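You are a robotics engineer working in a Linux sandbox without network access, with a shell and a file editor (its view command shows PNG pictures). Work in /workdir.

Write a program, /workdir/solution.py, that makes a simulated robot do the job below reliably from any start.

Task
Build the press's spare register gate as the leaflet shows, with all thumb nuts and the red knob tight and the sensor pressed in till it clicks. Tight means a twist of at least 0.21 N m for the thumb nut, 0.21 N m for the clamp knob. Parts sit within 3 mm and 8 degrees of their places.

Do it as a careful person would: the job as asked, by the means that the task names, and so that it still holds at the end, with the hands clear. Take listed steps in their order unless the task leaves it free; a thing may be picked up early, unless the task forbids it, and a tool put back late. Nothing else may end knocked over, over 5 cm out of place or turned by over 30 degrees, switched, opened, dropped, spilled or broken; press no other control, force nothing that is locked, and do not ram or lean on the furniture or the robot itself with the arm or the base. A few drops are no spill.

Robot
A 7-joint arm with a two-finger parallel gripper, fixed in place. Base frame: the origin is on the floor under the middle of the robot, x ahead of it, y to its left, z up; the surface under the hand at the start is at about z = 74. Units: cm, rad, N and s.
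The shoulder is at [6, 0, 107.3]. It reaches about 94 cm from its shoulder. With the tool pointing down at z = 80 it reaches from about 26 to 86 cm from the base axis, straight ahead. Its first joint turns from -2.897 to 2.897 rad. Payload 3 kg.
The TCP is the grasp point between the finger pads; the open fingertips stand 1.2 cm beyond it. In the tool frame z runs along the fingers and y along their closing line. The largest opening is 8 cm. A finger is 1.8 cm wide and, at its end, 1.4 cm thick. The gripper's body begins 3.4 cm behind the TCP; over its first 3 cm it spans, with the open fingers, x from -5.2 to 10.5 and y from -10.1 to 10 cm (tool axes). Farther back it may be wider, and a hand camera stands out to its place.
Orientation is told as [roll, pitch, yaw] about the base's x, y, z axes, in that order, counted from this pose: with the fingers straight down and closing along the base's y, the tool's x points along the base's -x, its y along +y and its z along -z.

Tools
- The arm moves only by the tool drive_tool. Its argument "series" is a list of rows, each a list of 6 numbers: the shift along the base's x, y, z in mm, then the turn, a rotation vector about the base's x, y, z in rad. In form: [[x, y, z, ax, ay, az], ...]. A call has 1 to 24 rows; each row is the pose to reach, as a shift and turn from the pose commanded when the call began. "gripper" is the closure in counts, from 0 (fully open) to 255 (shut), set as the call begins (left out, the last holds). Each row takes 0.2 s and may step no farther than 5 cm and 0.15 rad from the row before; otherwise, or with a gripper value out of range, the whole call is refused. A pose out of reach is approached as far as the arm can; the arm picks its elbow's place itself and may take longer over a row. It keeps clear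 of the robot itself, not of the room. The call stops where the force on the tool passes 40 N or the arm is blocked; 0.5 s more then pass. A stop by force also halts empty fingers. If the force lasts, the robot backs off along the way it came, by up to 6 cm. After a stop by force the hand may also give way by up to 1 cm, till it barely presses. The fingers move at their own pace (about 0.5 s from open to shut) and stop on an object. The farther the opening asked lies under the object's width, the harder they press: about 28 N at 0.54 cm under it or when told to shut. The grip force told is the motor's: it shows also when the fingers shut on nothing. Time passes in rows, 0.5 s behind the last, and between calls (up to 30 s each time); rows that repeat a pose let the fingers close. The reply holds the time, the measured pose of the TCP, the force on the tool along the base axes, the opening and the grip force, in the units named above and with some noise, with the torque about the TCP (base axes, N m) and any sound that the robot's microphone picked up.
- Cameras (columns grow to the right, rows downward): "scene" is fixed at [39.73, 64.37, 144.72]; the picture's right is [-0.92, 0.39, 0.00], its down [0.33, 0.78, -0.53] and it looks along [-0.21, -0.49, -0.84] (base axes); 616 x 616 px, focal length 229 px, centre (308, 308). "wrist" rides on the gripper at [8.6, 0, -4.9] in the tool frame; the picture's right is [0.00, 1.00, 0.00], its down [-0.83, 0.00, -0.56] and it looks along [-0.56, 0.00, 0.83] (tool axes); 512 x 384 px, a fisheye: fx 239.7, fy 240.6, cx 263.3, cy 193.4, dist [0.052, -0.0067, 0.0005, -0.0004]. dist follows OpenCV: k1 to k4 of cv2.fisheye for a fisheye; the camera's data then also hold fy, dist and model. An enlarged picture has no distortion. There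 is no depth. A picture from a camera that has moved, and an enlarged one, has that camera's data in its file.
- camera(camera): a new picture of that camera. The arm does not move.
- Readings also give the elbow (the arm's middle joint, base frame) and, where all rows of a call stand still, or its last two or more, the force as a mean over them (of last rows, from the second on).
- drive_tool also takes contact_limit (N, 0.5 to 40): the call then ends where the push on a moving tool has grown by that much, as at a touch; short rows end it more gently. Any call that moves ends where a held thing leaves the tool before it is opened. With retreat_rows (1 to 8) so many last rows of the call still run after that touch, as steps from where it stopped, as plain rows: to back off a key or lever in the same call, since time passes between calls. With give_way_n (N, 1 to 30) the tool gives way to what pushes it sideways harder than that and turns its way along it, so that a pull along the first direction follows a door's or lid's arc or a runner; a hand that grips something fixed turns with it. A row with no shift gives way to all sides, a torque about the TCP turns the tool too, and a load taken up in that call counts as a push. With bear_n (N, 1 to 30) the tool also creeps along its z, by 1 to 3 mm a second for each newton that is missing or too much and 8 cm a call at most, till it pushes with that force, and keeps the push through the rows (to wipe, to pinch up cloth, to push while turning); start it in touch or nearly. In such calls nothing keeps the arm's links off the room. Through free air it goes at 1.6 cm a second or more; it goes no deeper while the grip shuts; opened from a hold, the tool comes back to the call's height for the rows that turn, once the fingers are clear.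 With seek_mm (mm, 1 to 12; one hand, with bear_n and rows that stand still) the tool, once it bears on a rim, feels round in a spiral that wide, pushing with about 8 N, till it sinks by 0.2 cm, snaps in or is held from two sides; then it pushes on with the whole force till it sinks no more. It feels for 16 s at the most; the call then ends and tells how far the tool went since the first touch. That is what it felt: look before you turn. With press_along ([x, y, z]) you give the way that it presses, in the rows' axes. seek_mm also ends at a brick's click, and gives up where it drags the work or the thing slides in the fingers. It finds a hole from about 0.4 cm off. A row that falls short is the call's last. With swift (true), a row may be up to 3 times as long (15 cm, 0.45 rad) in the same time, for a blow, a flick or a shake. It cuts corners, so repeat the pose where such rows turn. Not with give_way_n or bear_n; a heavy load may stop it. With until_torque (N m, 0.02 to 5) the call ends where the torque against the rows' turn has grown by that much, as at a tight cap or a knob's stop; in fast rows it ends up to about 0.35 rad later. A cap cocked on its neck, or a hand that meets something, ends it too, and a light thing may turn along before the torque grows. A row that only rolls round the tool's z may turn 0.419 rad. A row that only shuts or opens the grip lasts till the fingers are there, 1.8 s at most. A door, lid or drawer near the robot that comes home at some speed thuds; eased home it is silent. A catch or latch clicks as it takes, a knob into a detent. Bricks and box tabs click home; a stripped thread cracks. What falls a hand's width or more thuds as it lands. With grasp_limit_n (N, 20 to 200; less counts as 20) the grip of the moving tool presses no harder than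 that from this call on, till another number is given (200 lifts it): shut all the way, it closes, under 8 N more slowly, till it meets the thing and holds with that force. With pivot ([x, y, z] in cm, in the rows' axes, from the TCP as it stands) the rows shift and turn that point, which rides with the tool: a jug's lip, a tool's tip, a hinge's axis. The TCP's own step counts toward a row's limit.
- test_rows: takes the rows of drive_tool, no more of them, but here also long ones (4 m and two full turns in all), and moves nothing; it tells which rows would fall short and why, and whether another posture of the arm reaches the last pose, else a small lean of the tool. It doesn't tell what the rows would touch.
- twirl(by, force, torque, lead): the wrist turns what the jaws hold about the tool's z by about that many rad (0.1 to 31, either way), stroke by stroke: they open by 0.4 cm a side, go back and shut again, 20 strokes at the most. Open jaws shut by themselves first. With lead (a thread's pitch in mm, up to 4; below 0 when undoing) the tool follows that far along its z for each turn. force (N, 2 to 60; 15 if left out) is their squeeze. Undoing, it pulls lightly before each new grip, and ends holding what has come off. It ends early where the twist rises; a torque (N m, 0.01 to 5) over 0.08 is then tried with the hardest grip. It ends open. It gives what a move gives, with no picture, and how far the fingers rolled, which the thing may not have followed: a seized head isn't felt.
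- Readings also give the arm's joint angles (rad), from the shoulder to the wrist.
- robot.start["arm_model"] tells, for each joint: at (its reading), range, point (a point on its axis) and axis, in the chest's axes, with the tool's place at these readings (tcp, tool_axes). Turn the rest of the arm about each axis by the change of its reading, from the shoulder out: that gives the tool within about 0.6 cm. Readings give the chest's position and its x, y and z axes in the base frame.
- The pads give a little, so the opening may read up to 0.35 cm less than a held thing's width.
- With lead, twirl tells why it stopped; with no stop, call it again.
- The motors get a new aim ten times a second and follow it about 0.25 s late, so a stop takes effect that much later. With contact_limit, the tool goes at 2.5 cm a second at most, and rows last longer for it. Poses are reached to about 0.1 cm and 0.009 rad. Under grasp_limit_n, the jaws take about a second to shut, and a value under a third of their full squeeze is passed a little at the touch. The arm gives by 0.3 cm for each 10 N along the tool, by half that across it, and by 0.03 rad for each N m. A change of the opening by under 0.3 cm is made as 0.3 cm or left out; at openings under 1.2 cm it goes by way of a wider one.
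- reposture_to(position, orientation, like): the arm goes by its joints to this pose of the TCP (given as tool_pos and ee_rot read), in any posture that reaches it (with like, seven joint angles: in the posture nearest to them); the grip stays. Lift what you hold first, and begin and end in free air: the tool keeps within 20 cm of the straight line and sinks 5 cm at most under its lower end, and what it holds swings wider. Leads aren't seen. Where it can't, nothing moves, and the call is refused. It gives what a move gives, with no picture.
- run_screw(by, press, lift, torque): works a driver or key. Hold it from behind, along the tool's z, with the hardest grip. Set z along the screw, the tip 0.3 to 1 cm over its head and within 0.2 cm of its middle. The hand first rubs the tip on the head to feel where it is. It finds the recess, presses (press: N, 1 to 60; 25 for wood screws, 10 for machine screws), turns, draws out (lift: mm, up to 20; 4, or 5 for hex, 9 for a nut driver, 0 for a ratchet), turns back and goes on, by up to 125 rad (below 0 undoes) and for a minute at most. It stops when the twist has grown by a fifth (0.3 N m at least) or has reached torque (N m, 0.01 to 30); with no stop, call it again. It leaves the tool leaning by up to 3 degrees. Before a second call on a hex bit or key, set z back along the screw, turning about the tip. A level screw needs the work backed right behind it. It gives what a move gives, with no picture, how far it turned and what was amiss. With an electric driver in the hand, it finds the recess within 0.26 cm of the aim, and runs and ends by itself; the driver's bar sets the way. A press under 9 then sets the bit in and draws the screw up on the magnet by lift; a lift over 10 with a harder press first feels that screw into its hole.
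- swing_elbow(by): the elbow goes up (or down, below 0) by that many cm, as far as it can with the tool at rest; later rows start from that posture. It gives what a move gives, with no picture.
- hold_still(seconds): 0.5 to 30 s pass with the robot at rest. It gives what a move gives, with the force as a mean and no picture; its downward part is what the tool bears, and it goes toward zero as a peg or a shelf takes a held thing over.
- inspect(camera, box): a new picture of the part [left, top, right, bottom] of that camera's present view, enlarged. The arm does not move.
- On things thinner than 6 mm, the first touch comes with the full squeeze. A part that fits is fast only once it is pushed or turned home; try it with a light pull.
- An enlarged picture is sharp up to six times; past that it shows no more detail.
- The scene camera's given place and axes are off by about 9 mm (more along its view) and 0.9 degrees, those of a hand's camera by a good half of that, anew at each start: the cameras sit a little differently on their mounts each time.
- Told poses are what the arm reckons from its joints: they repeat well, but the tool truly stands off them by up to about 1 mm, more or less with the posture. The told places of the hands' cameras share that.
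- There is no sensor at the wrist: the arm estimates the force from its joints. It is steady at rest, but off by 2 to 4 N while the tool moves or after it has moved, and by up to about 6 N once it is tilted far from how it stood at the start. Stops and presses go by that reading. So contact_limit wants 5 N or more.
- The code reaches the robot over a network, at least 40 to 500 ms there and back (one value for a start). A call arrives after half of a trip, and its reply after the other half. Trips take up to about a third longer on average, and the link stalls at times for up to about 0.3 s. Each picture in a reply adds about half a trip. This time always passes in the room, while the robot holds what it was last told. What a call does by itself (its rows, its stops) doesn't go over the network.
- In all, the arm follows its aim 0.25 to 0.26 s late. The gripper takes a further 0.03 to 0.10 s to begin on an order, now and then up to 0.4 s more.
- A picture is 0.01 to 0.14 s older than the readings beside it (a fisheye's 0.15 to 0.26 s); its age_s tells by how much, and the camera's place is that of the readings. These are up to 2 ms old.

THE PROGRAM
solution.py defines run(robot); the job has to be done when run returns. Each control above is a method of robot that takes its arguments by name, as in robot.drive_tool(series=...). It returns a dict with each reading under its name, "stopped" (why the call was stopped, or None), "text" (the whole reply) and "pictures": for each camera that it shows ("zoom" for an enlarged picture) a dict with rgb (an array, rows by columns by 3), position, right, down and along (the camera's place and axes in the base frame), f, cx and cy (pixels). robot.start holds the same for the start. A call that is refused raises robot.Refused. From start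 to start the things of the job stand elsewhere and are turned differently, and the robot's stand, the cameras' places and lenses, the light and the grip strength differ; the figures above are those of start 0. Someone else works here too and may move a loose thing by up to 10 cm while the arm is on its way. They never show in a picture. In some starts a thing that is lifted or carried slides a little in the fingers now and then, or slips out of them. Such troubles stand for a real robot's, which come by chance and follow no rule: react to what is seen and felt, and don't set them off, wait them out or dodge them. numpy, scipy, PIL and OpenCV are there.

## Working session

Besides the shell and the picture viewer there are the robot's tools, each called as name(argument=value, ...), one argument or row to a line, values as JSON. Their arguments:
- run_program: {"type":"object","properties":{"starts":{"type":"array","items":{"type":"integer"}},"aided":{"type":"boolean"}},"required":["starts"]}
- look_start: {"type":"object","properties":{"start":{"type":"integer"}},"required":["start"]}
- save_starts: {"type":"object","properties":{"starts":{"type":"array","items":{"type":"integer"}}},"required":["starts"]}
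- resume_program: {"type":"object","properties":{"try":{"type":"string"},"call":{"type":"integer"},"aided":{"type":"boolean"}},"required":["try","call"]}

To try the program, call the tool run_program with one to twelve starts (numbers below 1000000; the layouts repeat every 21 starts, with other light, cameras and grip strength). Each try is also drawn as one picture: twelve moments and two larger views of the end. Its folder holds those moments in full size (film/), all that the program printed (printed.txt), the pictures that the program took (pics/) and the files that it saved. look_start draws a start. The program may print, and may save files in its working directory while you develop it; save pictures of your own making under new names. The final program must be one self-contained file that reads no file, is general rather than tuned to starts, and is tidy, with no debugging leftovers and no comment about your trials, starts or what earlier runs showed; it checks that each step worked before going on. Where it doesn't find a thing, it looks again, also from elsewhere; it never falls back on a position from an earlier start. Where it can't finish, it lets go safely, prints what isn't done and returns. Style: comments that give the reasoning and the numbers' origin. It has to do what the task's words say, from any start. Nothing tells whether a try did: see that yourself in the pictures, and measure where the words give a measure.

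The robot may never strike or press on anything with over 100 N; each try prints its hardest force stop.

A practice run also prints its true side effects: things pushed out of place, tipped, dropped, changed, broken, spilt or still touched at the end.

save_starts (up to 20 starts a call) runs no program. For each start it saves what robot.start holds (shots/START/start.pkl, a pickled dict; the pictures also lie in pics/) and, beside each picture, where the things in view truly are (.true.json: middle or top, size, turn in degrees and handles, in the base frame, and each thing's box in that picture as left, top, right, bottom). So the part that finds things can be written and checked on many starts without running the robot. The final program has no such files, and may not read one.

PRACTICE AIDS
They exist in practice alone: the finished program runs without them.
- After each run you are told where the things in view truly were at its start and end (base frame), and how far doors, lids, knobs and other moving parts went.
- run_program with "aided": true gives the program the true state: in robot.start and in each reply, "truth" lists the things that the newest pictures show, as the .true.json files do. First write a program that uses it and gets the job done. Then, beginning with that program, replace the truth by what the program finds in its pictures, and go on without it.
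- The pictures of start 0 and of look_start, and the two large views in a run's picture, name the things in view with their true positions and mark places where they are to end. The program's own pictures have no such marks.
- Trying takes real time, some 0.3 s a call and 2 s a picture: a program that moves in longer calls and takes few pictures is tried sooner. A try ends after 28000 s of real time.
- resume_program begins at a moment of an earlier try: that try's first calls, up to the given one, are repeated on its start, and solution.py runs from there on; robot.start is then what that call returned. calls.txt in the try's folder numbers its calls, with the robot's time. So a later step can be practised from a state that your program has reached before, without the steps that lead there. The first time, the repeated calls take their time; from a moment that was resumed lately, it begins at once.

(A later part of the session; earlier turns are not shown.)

run_program(
  starts=[0,2,10,11],
  aided=true,
)

```text
start 0: the program ran to its end; ended at 738 s after 408 calls; force stops 0; side effects: none; picture: runs/024_start0/film.png
truly, at the start (base frame, cm): drive roller middle [12.2, 78.8, 76.6], turned 38.0 degrees; pinch roller middle [8.5, 83.5, 76.6], turned 38.0 degrees; bridge bar middle [15.6, 69.2, 74.6], turned 46.0 degrees; head stop bar middle [24.2, 66.4, 74.7], turned 50.0 degrees; stop finger middle [61.7, 41.8, 76.6], turned -51.0 degrees; stop finger middle [65.2, 37.5, 76.6], turned -51.0 degrees; stop finger middle [68.7, 33.1, 76.6], turned -51.0 degrees; stop finger middle [72.2, 28.8, 76.6], turned -51.0 degrees; bearing block middle [73.8, 51.4, 76.2], turned -135.0 degrees; pinch spring middle [52.4, 20.3, 75.0],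 turned -118.0 degrees; bearing block middle [51.5, 25.5, 76.2], turned -133.0 degrees; pinch spring middle [63.9, 47.6, 75.0], turned -110.0 degrees; side guide middle [23.4, 38.6, 74.7], turned 129.0 degrees; jogger pad middle [34.4, 26.4, 75.1], turned 46.0 degrees; clamp knob middle [49.6, 15.3, 74.8], turned -62.0 degrees; sheet sensor middle [74.7, 40.8, 75.1], turned 176.0 degrees
truly, at the end (base frame, cm): drive roller middle [37.2, 51.3, 76.4], turned -45.0 degrees; pinch roller middle [37.2, 51.2, 78.8], turned -45.0 degrees; bridge bar middle [15.6, 69.2, 74.6], turned 46.0 degrees; head stop bar middle [41.9, 56.0, 76.7], turned -45.0 degrees; stop finger middle [43.3, 54.7, 78.0], turned -45.0 degrees; stop finger middle [40.6, 57.4, 78.0], turned -45.0 degrees; stop finger middle [37.7, 60.3, 78.0], turned -45.0 degrees; stop finger middle [46.2, 51.8, 78.0], turned -45.0 degrees; bearing block middle [73.8, 51.4, 76.2], turned -135.0 degrees; pinch spring middle [52.4, 20.3, 75.0], turned -118.0 degrees; bearing block middle [29.4, 58.9, 81.6], turned -135.0 degrees; pinch spring middle [63.9, 47.6, 75.0], turned -110.0 degrees; side guide middle [23.4, 38.6, 74.7], turned 129.0 degrees; jogger pad middle [34.4, 26.4, 75.1], turned 46.0 degrees; clamp knob middle [49.6, 15.3, 74.8], turned -62.0 degrees; sheet sensor middle [74.7, 40.8, 75.1], turned 176.0 degrees
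right block: the arm did not get where it should: out of reach
right block: the arm did not get where it should: out of reach
right block: the arm did not get where it should: out of reach
right block: the arm did not get where it should: out of reach
right block: the arm did not get where it should: out of reach
right block: the arm did not get where it should: out of reach
right block: the arm did not get where it should: out of reach
right block: the arm did not get where it should: out of reach
Stopped: the right block failed 8 times.
Not done: right block, left spring, right spring, bridge bar, left bridge nut, right bridge nut, sheet sensor, jogger pad, side guide, clamp knob.
real 676s

start 2: the program ran to its end; ended at 808 s after 407 calls; force stops 0; side effects: none; picture: runs/024_start2/film.png
truly, at the start (base frame, cm): drive roller middle [50.8, 60.5, 76.6], turned 4.0 degrees; pinch roller middle [50.4, 66.5, 76.6], turned 4.0 degrees; bridge bar middle [55.8, 52.5, 74.6], turned 0.0 degrees; head stop bar middle [59.6, 44.8, 74.7], turned -6.0 degrees; stop finger middle [66.7, 1.8, 76.6], turned -86.0 degrees; stop finger middle [67.1, -3.8, 76.6], turned -86.0 degrees; stop finger middle [67.4, -9.4, 76.6], turned -86.0 degrees; stop finger middle [67.8, -15.0, 76.6], turned -86.0 degrees; bearing block middle [39.1, 9.9, 76.2], turned -26.0 degrees; pinch spring middle [52.5, -15.2, 75.0], turned 171.0 degrees; bearing block middle [54.6, 2.9, 76.2], turned 12.0 degrees; side guide middle [84.0, -2.7, 74.7], turned 175.0 degrees; jogger pad middle [40.1, 14.6, 75.1], turned -110.0 degrees; clamp knob middle [54.6, -3.5, 74.8], turned 157.0 degrees; sheet sensor middle [65.7, 6.1, 75.1], turned 166.0 degrees; thumb nut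 middle [48.6, 5.8, 74.8], turned -160.0 degrees
truly, at the end (base frame, cm): drive roller middle [57.5, 25.1, 76.4], turned -90.0 degrees; pinch roller middle [57.5, 25.0, 78.8], turned -90.0 degrees; bridge bar middle [55.8, 52.5, 74.6], turned 0.0 degrees; head stop bar middle [64.3, 25.0, 76.7], turned 90.0 degrees; stop finger middle [64.2, 19.0, 78.0], turned -90.0 degrees; stop finger middle [64.2, 22.9, 78.0], turned -90.0 degrees; stop finger middle [64.2, 26.9, 78.0], turned -90.0 degrees; stop finger middle [64.3, 31.0, 78.0], turned -90.0 degrees; bearing block middle [38.0, 7.7, 74.8], turned -26.0 degrees; pinch spring middle [52.5, -15.2, 75.0], turned 171.0 degrees; bearing block middle [57.5, 35.9, 81.6], turned 0.0 degrees; pinch spring middle [81.0, -14.5, 75.0], turned -107.0 degrees; side guide middle [84.0, -2.7, 74.7], turned 175.0 degrees; jogger pad middle [40.1, 14.6, 75.1], turned -110.0 degrees; clamp knob middle [54.6, -3.5, 74.8], turned 157.0 degrees; sheet sensor middle [65.7, 6.1, 75.1], turned 166.0 degrees
right block: the bearing block slipped out of the hand
right block: no way was found to take a bearing block
right block: no way was found to take a bearing block
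right block: no way was found to take a bearing block
right block: no way was found to take a bearing block
right block: no way was found to take a bearing block
right block: no way was found to take a bearing block
right block: no way was found to take a bearing block
Stopped: the right block failed 8 times.
Not done: right block, left spring, right spring, bridge bar, left bridge nut, right bridge nut, sheet sensor, jogger pad, side guide, clamp knob.
real 767s

start 10: the program ran to its end; ended at 1058 s after 535 calls; force stops 0; side effects: none; picture: runs/024_start10/film.png
truly, at the start (base frame, cm): drive roller middle [16.4, 73.4, 76.6], turned 45.0 degrees; pinch roller middle [12.2, 77.7, 76.6], turned 45.0 degrees; bridge bar middle [17.4, 64.0, 74.6], turned 46.0 degrees; head stop bar middle [17.9, 53.6, 74.7], turned 41.0 degrees; stop finger middle [59.4, 32.9, 76.6], turned -49.0 degrees; stop finger middle [63.1, 28.6, 76.6], turned -49.0 degrees; stop finger middle [66.8, 24.4, 76.6], turned -49.0 degrees; stop finger middle [70.4, 20.2, 76.6], turned -49.0 degrees; bearing block middle [63.8, 37.6, 76.2], turned -72.0 degrees; pinch spring middle [47.3, 19.4, 75.0], turned -123.0 degrees; bearing block middle [69.9, 32.0, 76.2], turned -58.0 degrees; pinch spring middle [57.6, 39.7, 75.0], turned 98.0 degrees; side guide middle [44.1, 15.8, 74.7], turned 45.0 degrees; jogger pad middle [53.9, 18.5, 75.1], turned -94.0 degrees; clamp knob middle [56.8, 3.6, 74.8], turned 164.0 degrees; sheet sensor middle [41.7, 9.2, 75.1], turned 174.0 degrees
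truly, at the end (base frame, cm): drive roller middle [37.2, 44.2, 76.4], turned -45.0 degrees; pinch roller middle [37.2, 44.2, 78.8], turned -45.0 degrees; bridge bar middle [35.8, 42.7, 85.5], turned -45.0 degrees; head stop bar middle [41.9, 48.9, 76.7], turned 135.0 degrees; stop finger middle [43.3, 47.5, 78.0], turned -45.0 degrees; stop finger middle [40.5, 50.4, 78.0], turned -45.0 degrees; stop finger middle [37.7, 53.1, 78.0], turned -45.0 degrees; stop finger middle [46.2, 44.7, 78.0], turned -45.0 degrees; bearing block middle [44.9, 36.5, 81.6], turned 135.0 degrees; side guide middle [44.1, 15.8, 74.7], turned 45.0 degrees; jogger pad middle [53.9, 18.5, 75.1], turned -94.0 degrees; clamp knob middle [56.8, 3.6, 74.8], turned 164.0 degrees; sheet sensor middle [41.7, 9.2, 75.1], turned 174.0 degrees; thumb nut middle [49.8, 33.0, 74.8], turned 133.0 degrees; thumb nut middle [27.9, 53.5, 86.9], turned 105.0 degrees; thumb nut middle [49.5, 41.3, 78.2], turned -102.0 degrees
right bridge nut: no way was found to take a thumb nut
right bridge nut: no way was found to take a thumb nut
right bridge nut: no way was found to take a thumb nut
right bridge nut: no way was found to take a thumb nut
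right bridge nut: no way was found to take a thumb nut
right bridge nut: no way was found to take a thumb nut
right bridge nut: no way was found to take a thumb nut
right bridge nut: no way was found to take a thumb nut
Stopped: the right bridge nut failed 8 times.
Not done: right bridge nut, sheet sensor, jogger pad, side guide, clamp knob.
real 908s

start 11: the program ran to its end; ended at 1326 s after 770 calls; force stops 1, the hardest at 40 N; side effects: none; picture: runs/024_start11/film.png
truly, at the start (base frame, cm): drive roller middle [-1.6, 72.5, 76.6], turned 48.0 degrees; pinch roller middle [-6.1, 76.5, 76.6], turned 48.0 degrees; bridge bar middle [7.9, 70.5, 74.6], turned 45.0 degrees; head stop bar middle [10.4, 60.1, 74.7], turned -124.0 degrees; stop finger middle [53.9, 42.4, 76.6], turned -45.0 degrees; stop finger middle [57.8, 38.5, 76.6], turned -45.0 degrees; stop finger middle [61.8, 34.5, 76.6], turned -45.0 degrees; stop finger middle [65.8, 30.5, 76.6], turned -45.0 degrees; bearing block middle [50.4, 49.0, 76.2], turned 151.0 degrees; pinch spring middle [16.1, 38.5, 75.0], turned -11.0 degrees; bearing block middle [42.1, 54.0, 76.2], turned -54.0 degrees; pinch spring middle [68.3, 34.9, 75.0], turned 76.0 degrees; side guide middle [33.6, 26.6, 74.7], turned 63.0 degrees; jogger pad middle [48.7, 8.0, 75.1], turned 55.0 degrees; clamp knob middle [70.9, 40.9, 74.8], turned 106.0 degrees; sheet sensor middle [41.5, 31.6, 75.1], turned -138.0 degrees
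truly, at the end (base frame, cm): drive roller middle [30.1, 51.3, 76.4], turned -45.0 degrees; pinch roller middle [30.1, 51.3, 78.8], turned -45.0 degrees; bridge bar middle [28.7, 49.8, 85.5], turned -45.0 degrees; head stop bar middle [34.8, 56.1, 76.7], turned 135.0 degrees; stop finger middle [30.6, 60.3, 78.0], turned 135.0 degrees; stop finger middle [36.3, 54.7, 78.0], turned -45.0 degrees; stop finger middle [33.4, 57.5, 78.0], turned -45.0 degrees; stop finger middle [39.1, 51.9, 78.0], turned -45.0 degrees; bearing block middle [22.4, 59.0, 81.6], turned -135.0 degrees; bearing block middle [37.8, 43.6, 81.6], turned -135.0 degrees; side guide middle [32.3, 37.5, 78.3], turned -45.0 degrees; jogger pad middle [16.3, 53.5, 78.7], turned -45.0 degrees; clamp knob middle [30.8, 35.9, 79.8], turned 106.0 degrees; sheet sensor middle [27.4, 48.6, 85.9], turned -120.0 degrees; thumb nut middle [27.2, 63.6, 78.2], turned 38.0 degrees; thumb nut middle [20.8, 60.5, 86.9], turned -95.0 degrees
right spring: the pinch spring lies badly in the hand
621 heard: snap
The gate is built.
real 1230s
```

```bash
cd /workdir; ls; ls runs | tail -20; wc -l src/*; cat dev/lg.sh dev/build.sh dev/ex.sh
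```

```text
dev
pics
runs
shots
solution.py
src
start0
view
010_start9
011_start8
012_start8
013_start8
014_start8
015_start8
016_start8
017_start8
018_start1
018_start8
019_start8
020_start8
021_start8
022_start0
022_start2
023_start2
024_start0
024_start10
024_start11
024_start2
   18 src/00_head.py
   65 src/10_geom.py
  119 src/20_shapes.py
  144 src/25_models.py
   24 src/27_seats.py
  228 src/30_vision.py
   68 src/35_calib.py
  261 src/40_scene.py
  135 src/50_arm.py
  203 src/55_grasp.py
  125 src/60_survey.py
  154 src/65_handle.py
  283 src/70_job.py
  113 src/90_dev.py
 1940 total
#!/bin/bash
# lg.sh run [pattern] [width]
f=/workdir/runs/$1/log.txt; [ -f $f ] || f=/workdir/runs/$1/printed.txt
grep -E "${2:-.}" $f | sed -E 's/; the commanded pose.*(one|got)//; s/stopped in row [0-9]+: //; s/(\.[0-9][0-9])[0-9]+/\1/g; s/ +/ /g; s/\[ /[/g; s/ \]/]/g; s/([[ ])-?0\.0*([] ])/\10\2/g; s/([[ ])-?0\.0*([] ])/\10\2/g; s/([[ -])0\.([0-9])/\1.\2/g; s/^\[([0-9]+) [0-9]+s\]/\1/' | cut -c1-${3:-150}
#!/bin/bash
cd /workdir
if [ "$1" = final ]; then cat src/[0-8]*.py | grep -v '# DEV$' > solution.py; else cat src/[0-9]*.py > solution.py; fi
python -m py_compile solution.py && rm -rf __pycache__; wc -l solution.py
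#!/bin/bash
cd /workdir; cat src/[0-9]*.py dev/$1.py > solution.py; python -m py_compile solution.py && rm -rf __pycache__
```

```bash
cd /workdir; cat src/00_head.py src/10_geom.py src/20_shapes.py src/25_models.py src/27_seats.py
```

```text
"""Builds the press's spare register gate as its leaflet shows.

Lengths are in cm, angles in rad, forces in N.
"""
import collections
import functools
import itertools

import cv2
import numpy as np
from scipy.ndimage import maximum_filter1d
from scipy.optimize import least_squares
from scipy.spatial.transform import Rotation

BENCH = 74.0                      # the bench top as the task gives it; refined from the gate's base
SHOULDER = np.array([6.0, 0.0, 107.3])
LENS = (0.052, -0.0067, 0.0005, -0.0004)      # the wrist camera's distortion, from the task
LENS_RADIUS = 262                 # px; farther from its centre the fisheye picture is black


# ---------------------------------------------------------------- poses (4 x 4, cm)
norm = np.linalg.norm


def unit(v):
    return np.asarray(v, float) / norm(v)


def wrap(a, period=2 * np.pi):
    return (a + period / 2) % period - period / 2


def shift(x=0.0, y=0.0, z=0.0):
    T = np.eye(4)
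    T[:3, 3] = x, y, z
    return T


def turn(x=0.0, y=0.0, z=0.0):
    """The turn with this rotation vector."""
    T = np.eye(4)
    T[:3, :3] = cv2.Rodrigues(np.array([x, y, z], float))[0]
    return T


def nudge(v):
    """Three shifts and a rotation vector as a pose."""
    return shift(*v[:3]) @ turn(*v[3:6])


def inv(T):
    out = np.eye(4)
    out[:3, :3] = T[:3, :3].T
    out[:3, 3] = -T[:3, :3].T @ T[:3, 3]
    return out


def apply(T, pts):
    return np.asarray(pts, float) @ T[:3, :3].T + T[:3, 3]


def rotvec(T):
    return Rotation.from_matrix(T[:3, :3]).as_rotvec()


def yaw_of(T):
    return np.arctan2(T[1, 0], T[0, 0])


def between(A, B):
    """The shift and the turn, both in the robot's axes, that take pose A to pose B."""
    return np.r_[B[:3, 3] - A[:3, 3], rotvec(B @ inv(A))]


def moved(T, v):
    return shift(*(T[:3, 3] + v[:3])) @ turn(*v[3:6]) @ shift(*-T[:3, 3]) @ T


def line(A, B, step, angle=0.12):
    """Poses from A (left out) straight to B, at most `step` and `angle` apart."""
    v = between(A, B)
    n = int(max(1, np.ceil(norm(v[:3]) / step), np.ceil(norm(v[3:]) / angle)))
    return [moved(A, v * k / n) for k in range(1, n + 1)]


# ---------------------------------------------------------------- shapes and their outlines
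class Shape:
    """Boxes, round rods and marks on upward faces, in a thing's own frame."""

    def __init__(self, boxes=(), rods=(), rings=(), lines=(), hidden=(), slack=-0.02, bevel=0.0):
        self.boxes = [np.array(b, float).reshape(3, 2) for b in boxes]    # x0 x1 y0 y1 z0 z1
        self.rods = [tuple(map(float, r)) for r in rods]                  # x y radius z0 z1
        self.rings = list(rings)                                          # x y z radius
        self.lines = [np.array(l, float).reshape(2, 3) for l in lines]    # both ends
        self.hidden = [np.array(b, float).reshape(3, 2) for b in hidden]  # hide things, show no edges
        self.slack = slack                                                # margin when it hides others
        self.bevel = bevel                                                # radius of the boxes' edges
        self.solids = np.array(self.boxes + self.hidden
                               + [[(x - r, x + r), (y - r, y + r), (z0, z1)] for x, y, r, z0, z1 in self.rods])
        self.low, self.high = self.solids[:, :, 0].min(0), self.solids[:, :, 1].max(0)
        self.middle = (self.low + self.high) / 2
        self.size = norm(self.high - self.low)

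    def outline(self, eye, step):
        """Points about `step` apart, and their tangents, on the edges that face the eye."""
        pts, tans, insets = [], [], []

        def line(a, b, inset=(0, 0, 0)):
            n = max(2, int(round(norm(b - a) / step)))
            pts.append(a + np.outer((np.arange(n) + 0.5) / n, b - a))
            tans.append(np.tile(unit(b - a), (n, 1)))
            insets.append(np.tile(inset, (n, 1)))

        def ring(x, y, z, r, whole):
            n = max(10, int(round(2 * np.pi * r / step)))
            a = (np.arange(n) + 0.5) * 2 * np.pi / n
            c, s = np.cos(a), np.sin(a)
            keep = np.full(n, True) if whole else (eye[0] - x) * c + (eye[1] - y) * s > r
            pts.append(np.c_[x + r * c, y + r * s, np.full(n, z)][keep])
            tans.append(np.c_[-s, c, 0 * c][keep])
            insets.append(0 * tans[-1])

        for box, k, ends in itertools.product(self.boxes, range(3), ([0, 0], [0, 1], [1, 0], [1, 1])):
            faces, outward = [(k + 1) % 3, (k + 2) % 3], 2 * np.array(ends) - 1
            a, b, inset = np.zeros((3, 3))
            a[faces] = b[faces] = box[faces, ends]
            a[k], b[k] = box[k]
            ahead = (eye - a)[faces] * outward
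            if ahead.max() > 0:
                # A rounded edge shows at its middle, or where the line of sight grazes it.
                inset[faces] = self.bevel * outward * (unit((1, 1) if ahead.min() > 0 else np.abs(ahead[::-1])) - 1)
                line(a, b, inset)
        for x, y, r, z0, z1 in self.rods:
            ring(x, y, z1, r, eye[2] > z1)
            ring(x, y, z0, r, eye[2] < z0)
            away = np.hypot(eye[0] - x, eye[1] - y)
            if away > 1.05 * r:
                for side in (-1, 1):
                    a = np.arctan2(eye[1] - y, eye[0] - x) + side * np.arccos(r / away)
                    line(np.array([x + r * np.cos(a), y + r * np.sin(a), z0]),
                         np.array([x + r * np.cos(a), y + r * np.sin(a), z1]))
        for x, y, z, r in self.rings:
            if eye[2] > z:
                ring(x, y, z, r, True)
        for a, b in self.lines:
            if eye[2] > min(a[2], b[2]):
                line(a, b)
        seen = ~self.hides(np.vstack(pts), eye)
        return (np.vstack(pts) + np.vstack(insets))[seen], np.vstack(tans)[seen]

    def hides(self, pts, eye, grow=-0.02):
        """Which of the points lie behind the shape, grown by `grow`, for this eye."""
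        d = eye - pts
        d = np.where(np.abs(d) < 1e-9, 1e-9, d)
        hit = np.zeros(len(pts), bool)
        for box in self.boxes + self.hidden:
            t0, t1 = (box[:, 0] - grow - pts) / d, (box[:, 1] + grow - pts) / d
            hit |= np.maximum(np.minimum(t0, t1).max(1), 0) < np.minimum(np.maximum(t0, t1).min(1), 1)
        a = (d[:, :2] ** 2).sum(1)
        for x, y, r, z0, z1 in self.rods:
            o = pts[:, :2] - (x, y)
            mid = -(o * d[:, :2]).sum(1) / a
            half = np.sqrt(np.maximum(mid ** 2 - ((o ** 2).sum(1) - (r + grow) ** 2) / a, 0))
            t0, t1 = (z0 - grow - pts[:, 2]) / d[:, 2], (z1 + grow - pts[:, 2]) / d[:, 2]
            hit |= (np.maximum(np.maximum(mid - half, np.minimum(t0, t1)), 0)
                    < np.minimum(np.minimum(mid + half, np.maximum(t0, t1)), 1))
        return hit

    def distance(self, pts):
        """How far each point is from the shape; below zero inside."""
        best = np.full(len(pts), np.inf)
        for box in self.boxes + self.hidden:
            out = np.abs(pts - box.mean(1)) - (box[:, 1] - box[:, 0]) / 2
            best = np.minimum(best, norm(np.maximum(out, 0), axis=1) + np.minimum(out.max(1), 0))
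        for x, y, r, z0, z1 in self.rods:
            side, end = np.hypot(pts[:, 0] - x, pts[:, 1] - y) - r, np.abs(pts[:, 2] - (z0 + z1) / 2) - (z1 - z0) / 2
            best = np.minimum(best, np.hypot(np.maximum(side, 0), np.maximum(end, 0))
                              + np.minimum(np.maximum(side, end), 0))
        return best

    @functools.cache
    def skin(self, step):
        """Points on the surface, at most `step` apart."""
        def ticks(a, b):
            return np.linspace(a, b, int(np.ceil((b - a) / step)) + 1)

        pts = []
        for box in self.boxes + self.hidden:
            grid = np.stack(np.meshgrid(*(ticks(*ends) for ends in box)), -1).reshape(-1, 3)
            pts.append(grid[((grid == box[:, 0]) | (grid == box[:, 1])).any(1)])
        for x, y, r, z0, z1 in self.rods:
            for radius in ticks(0, r):
                a = np.linspace(0, 2 * np.pi, max(8, int(8 * radius / step)), endpoint=False)
                pts += [np.c_[x + radius * np.cos(a), y + radius * np.sin(a), 0 * a + z]
                        for z in (ticks(z0, z1) if radius == r else (z0, z1))]
        pts = np.unique(np.vstack(pts), axis=0)
        return pts[self.distance(pts) > -0.01]


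def rectangle(x0, x1, y0, y1, z):
    c = [(x0, y0, z), (x1, y0, z), (x1, y1, z), (x0, y1, z)]
    return [(c[k], c[(k + 1) % 4]) for k in range(4)]


# ---------------------------------------------------------------- the things of the job
# All sizes were measured by fitting these outlines to enlarged pictures from several sides.
# The gate's frame: origin on the bench midway between the towers, x from the feed table
# (front) to the rear table, y to the left.
SIDES = (1, -1)


def span(side, a, b):
    return sorted((side * a, side * b))


def tower_top(s):
    """The T-shaped opening: a 1.8 cm pocket for the block and a 1.3 cm slot for the shafts."""
    half = [(0.65, 9.5), (0.65, 10.0), (0.9, 10.0), (0.9, 11.8)]
    path = [(x, s * y, 7.2) for x, y in half] + [(-x, s * y, 7.2) for x, y in half[::-1]]
    return list(zip(path, path[1:]))


BASE = Shape(
    boxes=[(-12.5, 9.1, -15, 15, 0, 0.6), (-12.5, -3.1, -14, 14, 0.6, 3.6), (3.5, 9.1, -14, 14, 0.6, 2.0)]
    + [(-1.5, 1.5, *span(s, 9.5, 14), 0.6, 7.2) for s in SIDES],
    rods=[(-10.3, -11.4, 0.3, 3.6, 6.3), (-5.9, -11.4, 0.28, 3.6, 5.0),
          (-9.5, 11.4, 0.28, 3.6, 4.9), (-6.7, 11.4, 0.28, 3.6, 4.9)]
    + [r for s in SIDES for r in ((6.7, s * 10.8, 0.3, 2.0, 4.6), (0, s * 13.1, 0.7, 7.2, 10.9),
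                                  (0, s * 13.1, 0.3, 10.9, 13.3))],
    lines=[((-12.5, y, 3.6), (-3.1, y, 3.6)) for y in (-6.2, -3.8, 3.8, 6.2)] + tower_top(1) + tower_top(-1),
    hidden=[(-2.9, -0.5, *span(s, 15, 17.4), 0, 0.75) for s in SIDES])


UPRIGHT, FLIPPED, ON_SIDE, ON_END = np.eye(4), turn(x=np.pi), turn(x=np.pi / 2), turn(y=np.pi / 2)


class Kind:
    """A sort of thing: its shape, its colour and the ways it can rest.

    colour is the mean and the spread of its tones against the bench's (see Picture.tones).
    spins is how often it looks the same in a turn about its own z; 0 stands for round.
    """

    def __init__(self, name, shape, colour, spins, rests=(UPRIGHT,)):
        self.name, self.shape, self.spins = name, shape, spins
        self.colour = np.array(colour, float).reshape(2, 3)
        self.cores = [Shape(boxes=[box]) for box in shape.boxes] or [Shape(rods=shape.rods[:1])]    # of that colour
        self.rests = []                 # each with its middle over the origin and its foot at z = 0
        for rest in rests:
            pts = apply(rest, shape.skin(0.5))
            self.rests.append(shift(*-(pts.min(0) + pts.max(0))[:2] / 2, -pts[:, 2].min()) @ rest)
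        self.bench_rests = list(self.rests)

    def yaws(self, rest, step):
        """The turns about the vertical that look different in that rest, `step` cm apart at its ends."""
        if abs(rest[2, 2]) > 0.9:
            period = 2 * np.pi / self.spins if self.spins else 0
        else:
            period = 2 * np.pi if self in (SENSOR, BLOCK, LEAFLET) else np.pi
        n = max(1, int(np.ceil(period * self.shape.size / step)))
        return np.arange(n) * period / n

    def likeness(self, tones):
        return np.exp(-0.5 * (((tones - self.colour[0]) / self.colour[1]) ** 4).sum(-1))


STEEL = (0.2, -0.03, -0.13, 1.0, 0.16, 0.07)
WOOD = (0.0, -0.72, -0.05, 0.8, 0.28, 0.1)
SLOTS = (-6, -2, 2, 6)
ROLLER = Shape(rods=[(0, 0, 1.2, -8, 8), (0, 0, 0.6, 8, 11.6), (0, 0, 0.6, -11.6, -8)])

BAR = Kind("head stop bar", Shape(
    boxes=[(-12.4, 12.4, -1.4, 1.4, 0, 1.4)], rings=[(s * 10.8, 0, 1.4, 0.44) for s in SIDES],
    lines=[l for x in SLOTS for l in rectangle(x - 1.04, x + 1.04, -0.44, 0.44, 1.4)]), STEEL, 2, (UPRIGHT, ON_SIDE))
FINGER = Kind("stop finger", Shape(boxes=[(-1, 1, -0.4, 0.4, 0, 4)], bevel=0.08), (-1.1, -0.4, -0.08, 0.65, 0.65, 0.15), 2,
              (UPRIGHT, ON_SIDE, ON_END))         # black, but its sides mirror the wood
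NUT = Kind("thumb nut", Shape(rods=[(0, 0, 1.3, 0.4, 1.6), (0, 0, 0.75, 0, 0.4)], rings=[(0, 0, 1.6, 0.47)]),
           (-0.6, -0.03, -0.13, 1.3, 0.2, 0.08), 0, (UPRIGHT, ON_SIDE, FLIPPED))
DRIVE = Kind("drive roller", ROLLER, (-0.15, -1.42, -0.03, 0.7, 0.35, 0.15), 0, (ON_END,))
PINCH = Kind("pinch roller", ROLLER, (-1.0, -0.06, -0.12, 0.6, 0.25, 0.1), 0, (ON_END,))
BLOCK = Kind("bearing block", Shape(boxes=[(-0.84, 0.84, -0.84, 0.84, 0, 3.4)], rods=[(0, 0, 0.3, 3.4, 4.3)],
                                    hidden=[(-0.15, 0.15, -0.15, 0.15, 4.3, 4.5)], bevel=0.08),
             (0, -0.45, 0.02, 0.9, 0.28, 0.15), 4, (UPRIGHT, ON_SIDE))
SPRING = Kind("pinch spring", Shape(rods=[(0, 0, 0.8, 0, 2.0)], rings=[(0, 0, 2.0, 0.39)]),
              (-0.3, 0.8, -0.17, 0.9, 0.5, 0.15), 0, (UPRIGHT, ON_SIDE))
BRIDGE = Kind("bridge bar", Shape(
    boxes=[(-14.6, 14.6, -1.2, 1.2, 0, 1.2), (-1.35, 1.35, 1.2, 5.2, 0, 1.2)],
    rings=[(s * 13.1, 0, 1.2, 0.46) for s in SIDES] + [(0, 3.8, 1.2, 0.68)]), (0.2, -1.05, 0.17, 0.8, 0.45, 0.15), 1)
SENSOR = Kind("sheet sensor", Shape(rods=[(0, 0, 1.1, 3.0, 5.38), (0, 0, 0.54, 0.05, 3.0)], hidden=[(-0.2, 0.2, -0.2, 0.2, 5.38, 5.55)]),
              (0, -1.5, 0.35, 0.8, 0.55, 0.25), 0, (ON_END, FLIPPED))
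PAD = Kind("jogger pad", Shape(boxes=[(-2.5, 2.5, -0.9, 0.9, 0, 2.2)], rings=[(s * 1.4, 0, 2.2, 0.35) for s in SIDES]),
           STEEL, 2, (UPRIGHT, ON_SIDE, ON_END))
GUIDE = Kind("side guide", Shape(boxes=[(-3.8, 3.8, -1.2, 1.2, 0, 1.4)], rings=[(s * 2.2, 0, 1.4, 0.38) for s in SIDES]),
             STEEL, 2, (UPRIGHT, ON_SIDE))
KNOB = Kind("clamp knob", Shape(rods=[(0, 0, 1.5, 0.48, 1.6), (0, 0, 0.75, 0, 0.48)], rings=[(0, 0, 1.6, 0.405)]),
            (-0.3, -1.0, -0.5, 0.9, 0.45, 0.22), 0, (UPRIGHT, ON_SIDE, FLIPPED))

RACK = Kind("rack", Shape(
    boxes=[(-11, 11, -5, 5, 0, 1.8)], rings=[(-7, 2.8, 1.8, 0.67)],
    lines=[l for x in (2.8, 8.4) for l in rectangle(x - 0.93, x + 0.93, 1.87, 3.73, 1.8)]), WOOD, 1)
RACK_SEATS = [shift(x, -2.8, 0.6) for x in (-8.4, -2.8, 2.8, 8.4)]
CRADLE = Kind("cradle", Shape(
    boxes=[(-11, 11, -5, 5, 0, 0.6)]
    + [(*span(s, 9.6, 11), *y, 0.6, 3.0) for s in SIDES for y in ((-5, -3.65), (-2.35, 2.35), (3.65, 5))]), WOOD, 2)
CRADLE.cores = CRADLE.cores[:1]
for roller in DRIVE, PINCH:
    roller.rests.insert(0, shift(z=2.6) @ ON_END)       # in the cradle's notches
# An A3 board that leans back at 60 degrees, its lower edge 0.7 cm over the bench.
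LEAFLET = Kind("leaflet", Shape(boxes=[(0, 29.7, -21, 21, -0.4, 0)], slack=0.8), (0.4, -0.12, -0.1, 0.6, 0.16, 0.07), 1)
LEAFLET.rests = [shift(z=0.7) @ turn(y=-np.pi / 3)]
LEAFLET.cores = [Shape(boxes=[(0, 4, -21, 21, -0.4, 0)])]    # seen from above, only its foot lies where it seems to
STAND = Kind("stand", Shape(boxes=[(0, 20, -21.3, 21.3, -1, 0.4)], slack=0.3), STEEL, 1)      # the plate under it
GATE = Kind("base", BASE, STEEL, 1)
FIXTURES = (GATE, RACK, CRADLE)


# ---------------------------------------------------------------- the hand, in the tool's frame
# From the task's figures, and from side views in the scene camera.
DOWN = np.diag([-1.0, 1, -1, 1])        # the tool's pose at zero roll, pitch and yaw
CAMERA = shift(8.6, 0, -4.9)            # its axes: right, down, along
CAMERA[:3, :3] = np.array([(0, 1, 0), (-0.8267, 0, -0.5627), (-0.5627, 0, 0.8267)]).T
PALM = [(-2.1, 2.1, -10.2, 10.2, -5.5, -3.4), (-3.0, 3.0, -10.4, 10.4, -11, -5.5), (-5.2, -2.5, -2, 2, -8.4, -4.5),
        (7.2, 11.1, -1.7, 1.7, -8.3, -4.7), (3, 8, -0.6, 0.6, -10, -7)]          # the last two: camera and bracket
WRIST = Shape(boxes=[(-6, 8, -9, 9, -15.5, -10)], rods=[(0, 0, 14, -28, -15.5)])


def finger_boxes(opening):
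    h = opening / 2
    return [box for s in SIDES for box in ((-0.9, 0.9, *span(s, h, h + 1.4), -0.7, 1.2),
                                           (-1.0, 1.0, *span(s, h + 0.6, h + 2.1), -1.4, -0.7),
                                           (-1.05, 1.05, *span(s, h + 1.2, h + 2.75), -3.4, -1.4))]


@functools.cache
def hand_shape(opening):
    """As much of the hand as its camera can see."""
    return Shape(hidden=finger_boxes(opening) + PALM[:1], slack=0.15)


@functools.cache
def hand_points(opening):
    """Points on the hand, close enough that no stud fits between those that come near one."""
    palm = Shape(boxes=PALM)
    near = palm.skin(0.55)
    return np.vstack([Shape(boxes=finger_boxes(opening)).skin(0.5), near[near[:, 2] > -6.2] + (0, 0, 0.2),
                      palm.skin(1.6), WRIST.skin(4.0)])


# ---------------------------------------------------------------- the leaflet's steps
# Each seat: its name, the part, the seat of what carries it (None for the base), the part's pose
# on that, and how far over its seat the part can first touch a stud or a rim.
Seat = collections.namedtuple("Seat", "name kind on pose entry")
ACROSS = turn(z=np.pi / 2)
SIDE_NAMES = ((1, "left"), (-1, "right"))
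SEATS = (
    [Seat("head stop bar", BAR, None, shift(6.7, 0, 2.0) @ ACROSS, 2.6)]
    + [Seat(f"{name} bar nut", NUT, None, shift(6.7, s * 10.8, 3.4), 1.2) for s, name in SIDE_NAMES]
    + [Seat(f"stop finger {k + 1}", FINGER, "head stop bar", shift(x), 1.4) for k, x in enumerate(SLOTS)]
    + [Seat("drive roller", DRIVE, None, shift(z=2.4) @ ON_SIDE, 5.4),
       Seat("pinch roller", PINCH, None, shift(z=4.8) @ ON_SIDE, 3.0)]
    + [Seat(f"{name} block", BLOCK, None, shift(0, s * 10.9, 5.4), 1.8) for s, name in SIDE_NAMES]
    + [Seat(f"{name} spring", SPRING, f"{name} block", shift(z=3.4), 1.2) for _, name in SIDE_NAMES]
    + [Seat("bridge bar", BRIDGE, None, shift(z=10.9) @ ACROSS, 2.4)]
    + [Seat(f"{name} bridge nut", NUT, None, shift(0, s * 13.1, 12.1), 1.2) for s, name in SIDE_NAMES]
    + [Seat("sheet sensor", SENSOR, "bridge bar", shift(0, 3.8, -1.8), 3.0),
       Seat("jogger pad", PAD, None, shift(-8.1, 11.4, 3.6), 1.3),
       Seat("side guide", GUIDE, None, shift(-8.1, -11.4, 3.6), 2.7),
       Seat("clamp knob", KNOB, None, shift(-10.3, -11.4, 5.0), 1.3)])
SCREWED = (NUT, KNOB)
COUNTS = collections.Counter(seat.kind for seat in SEATS)
```

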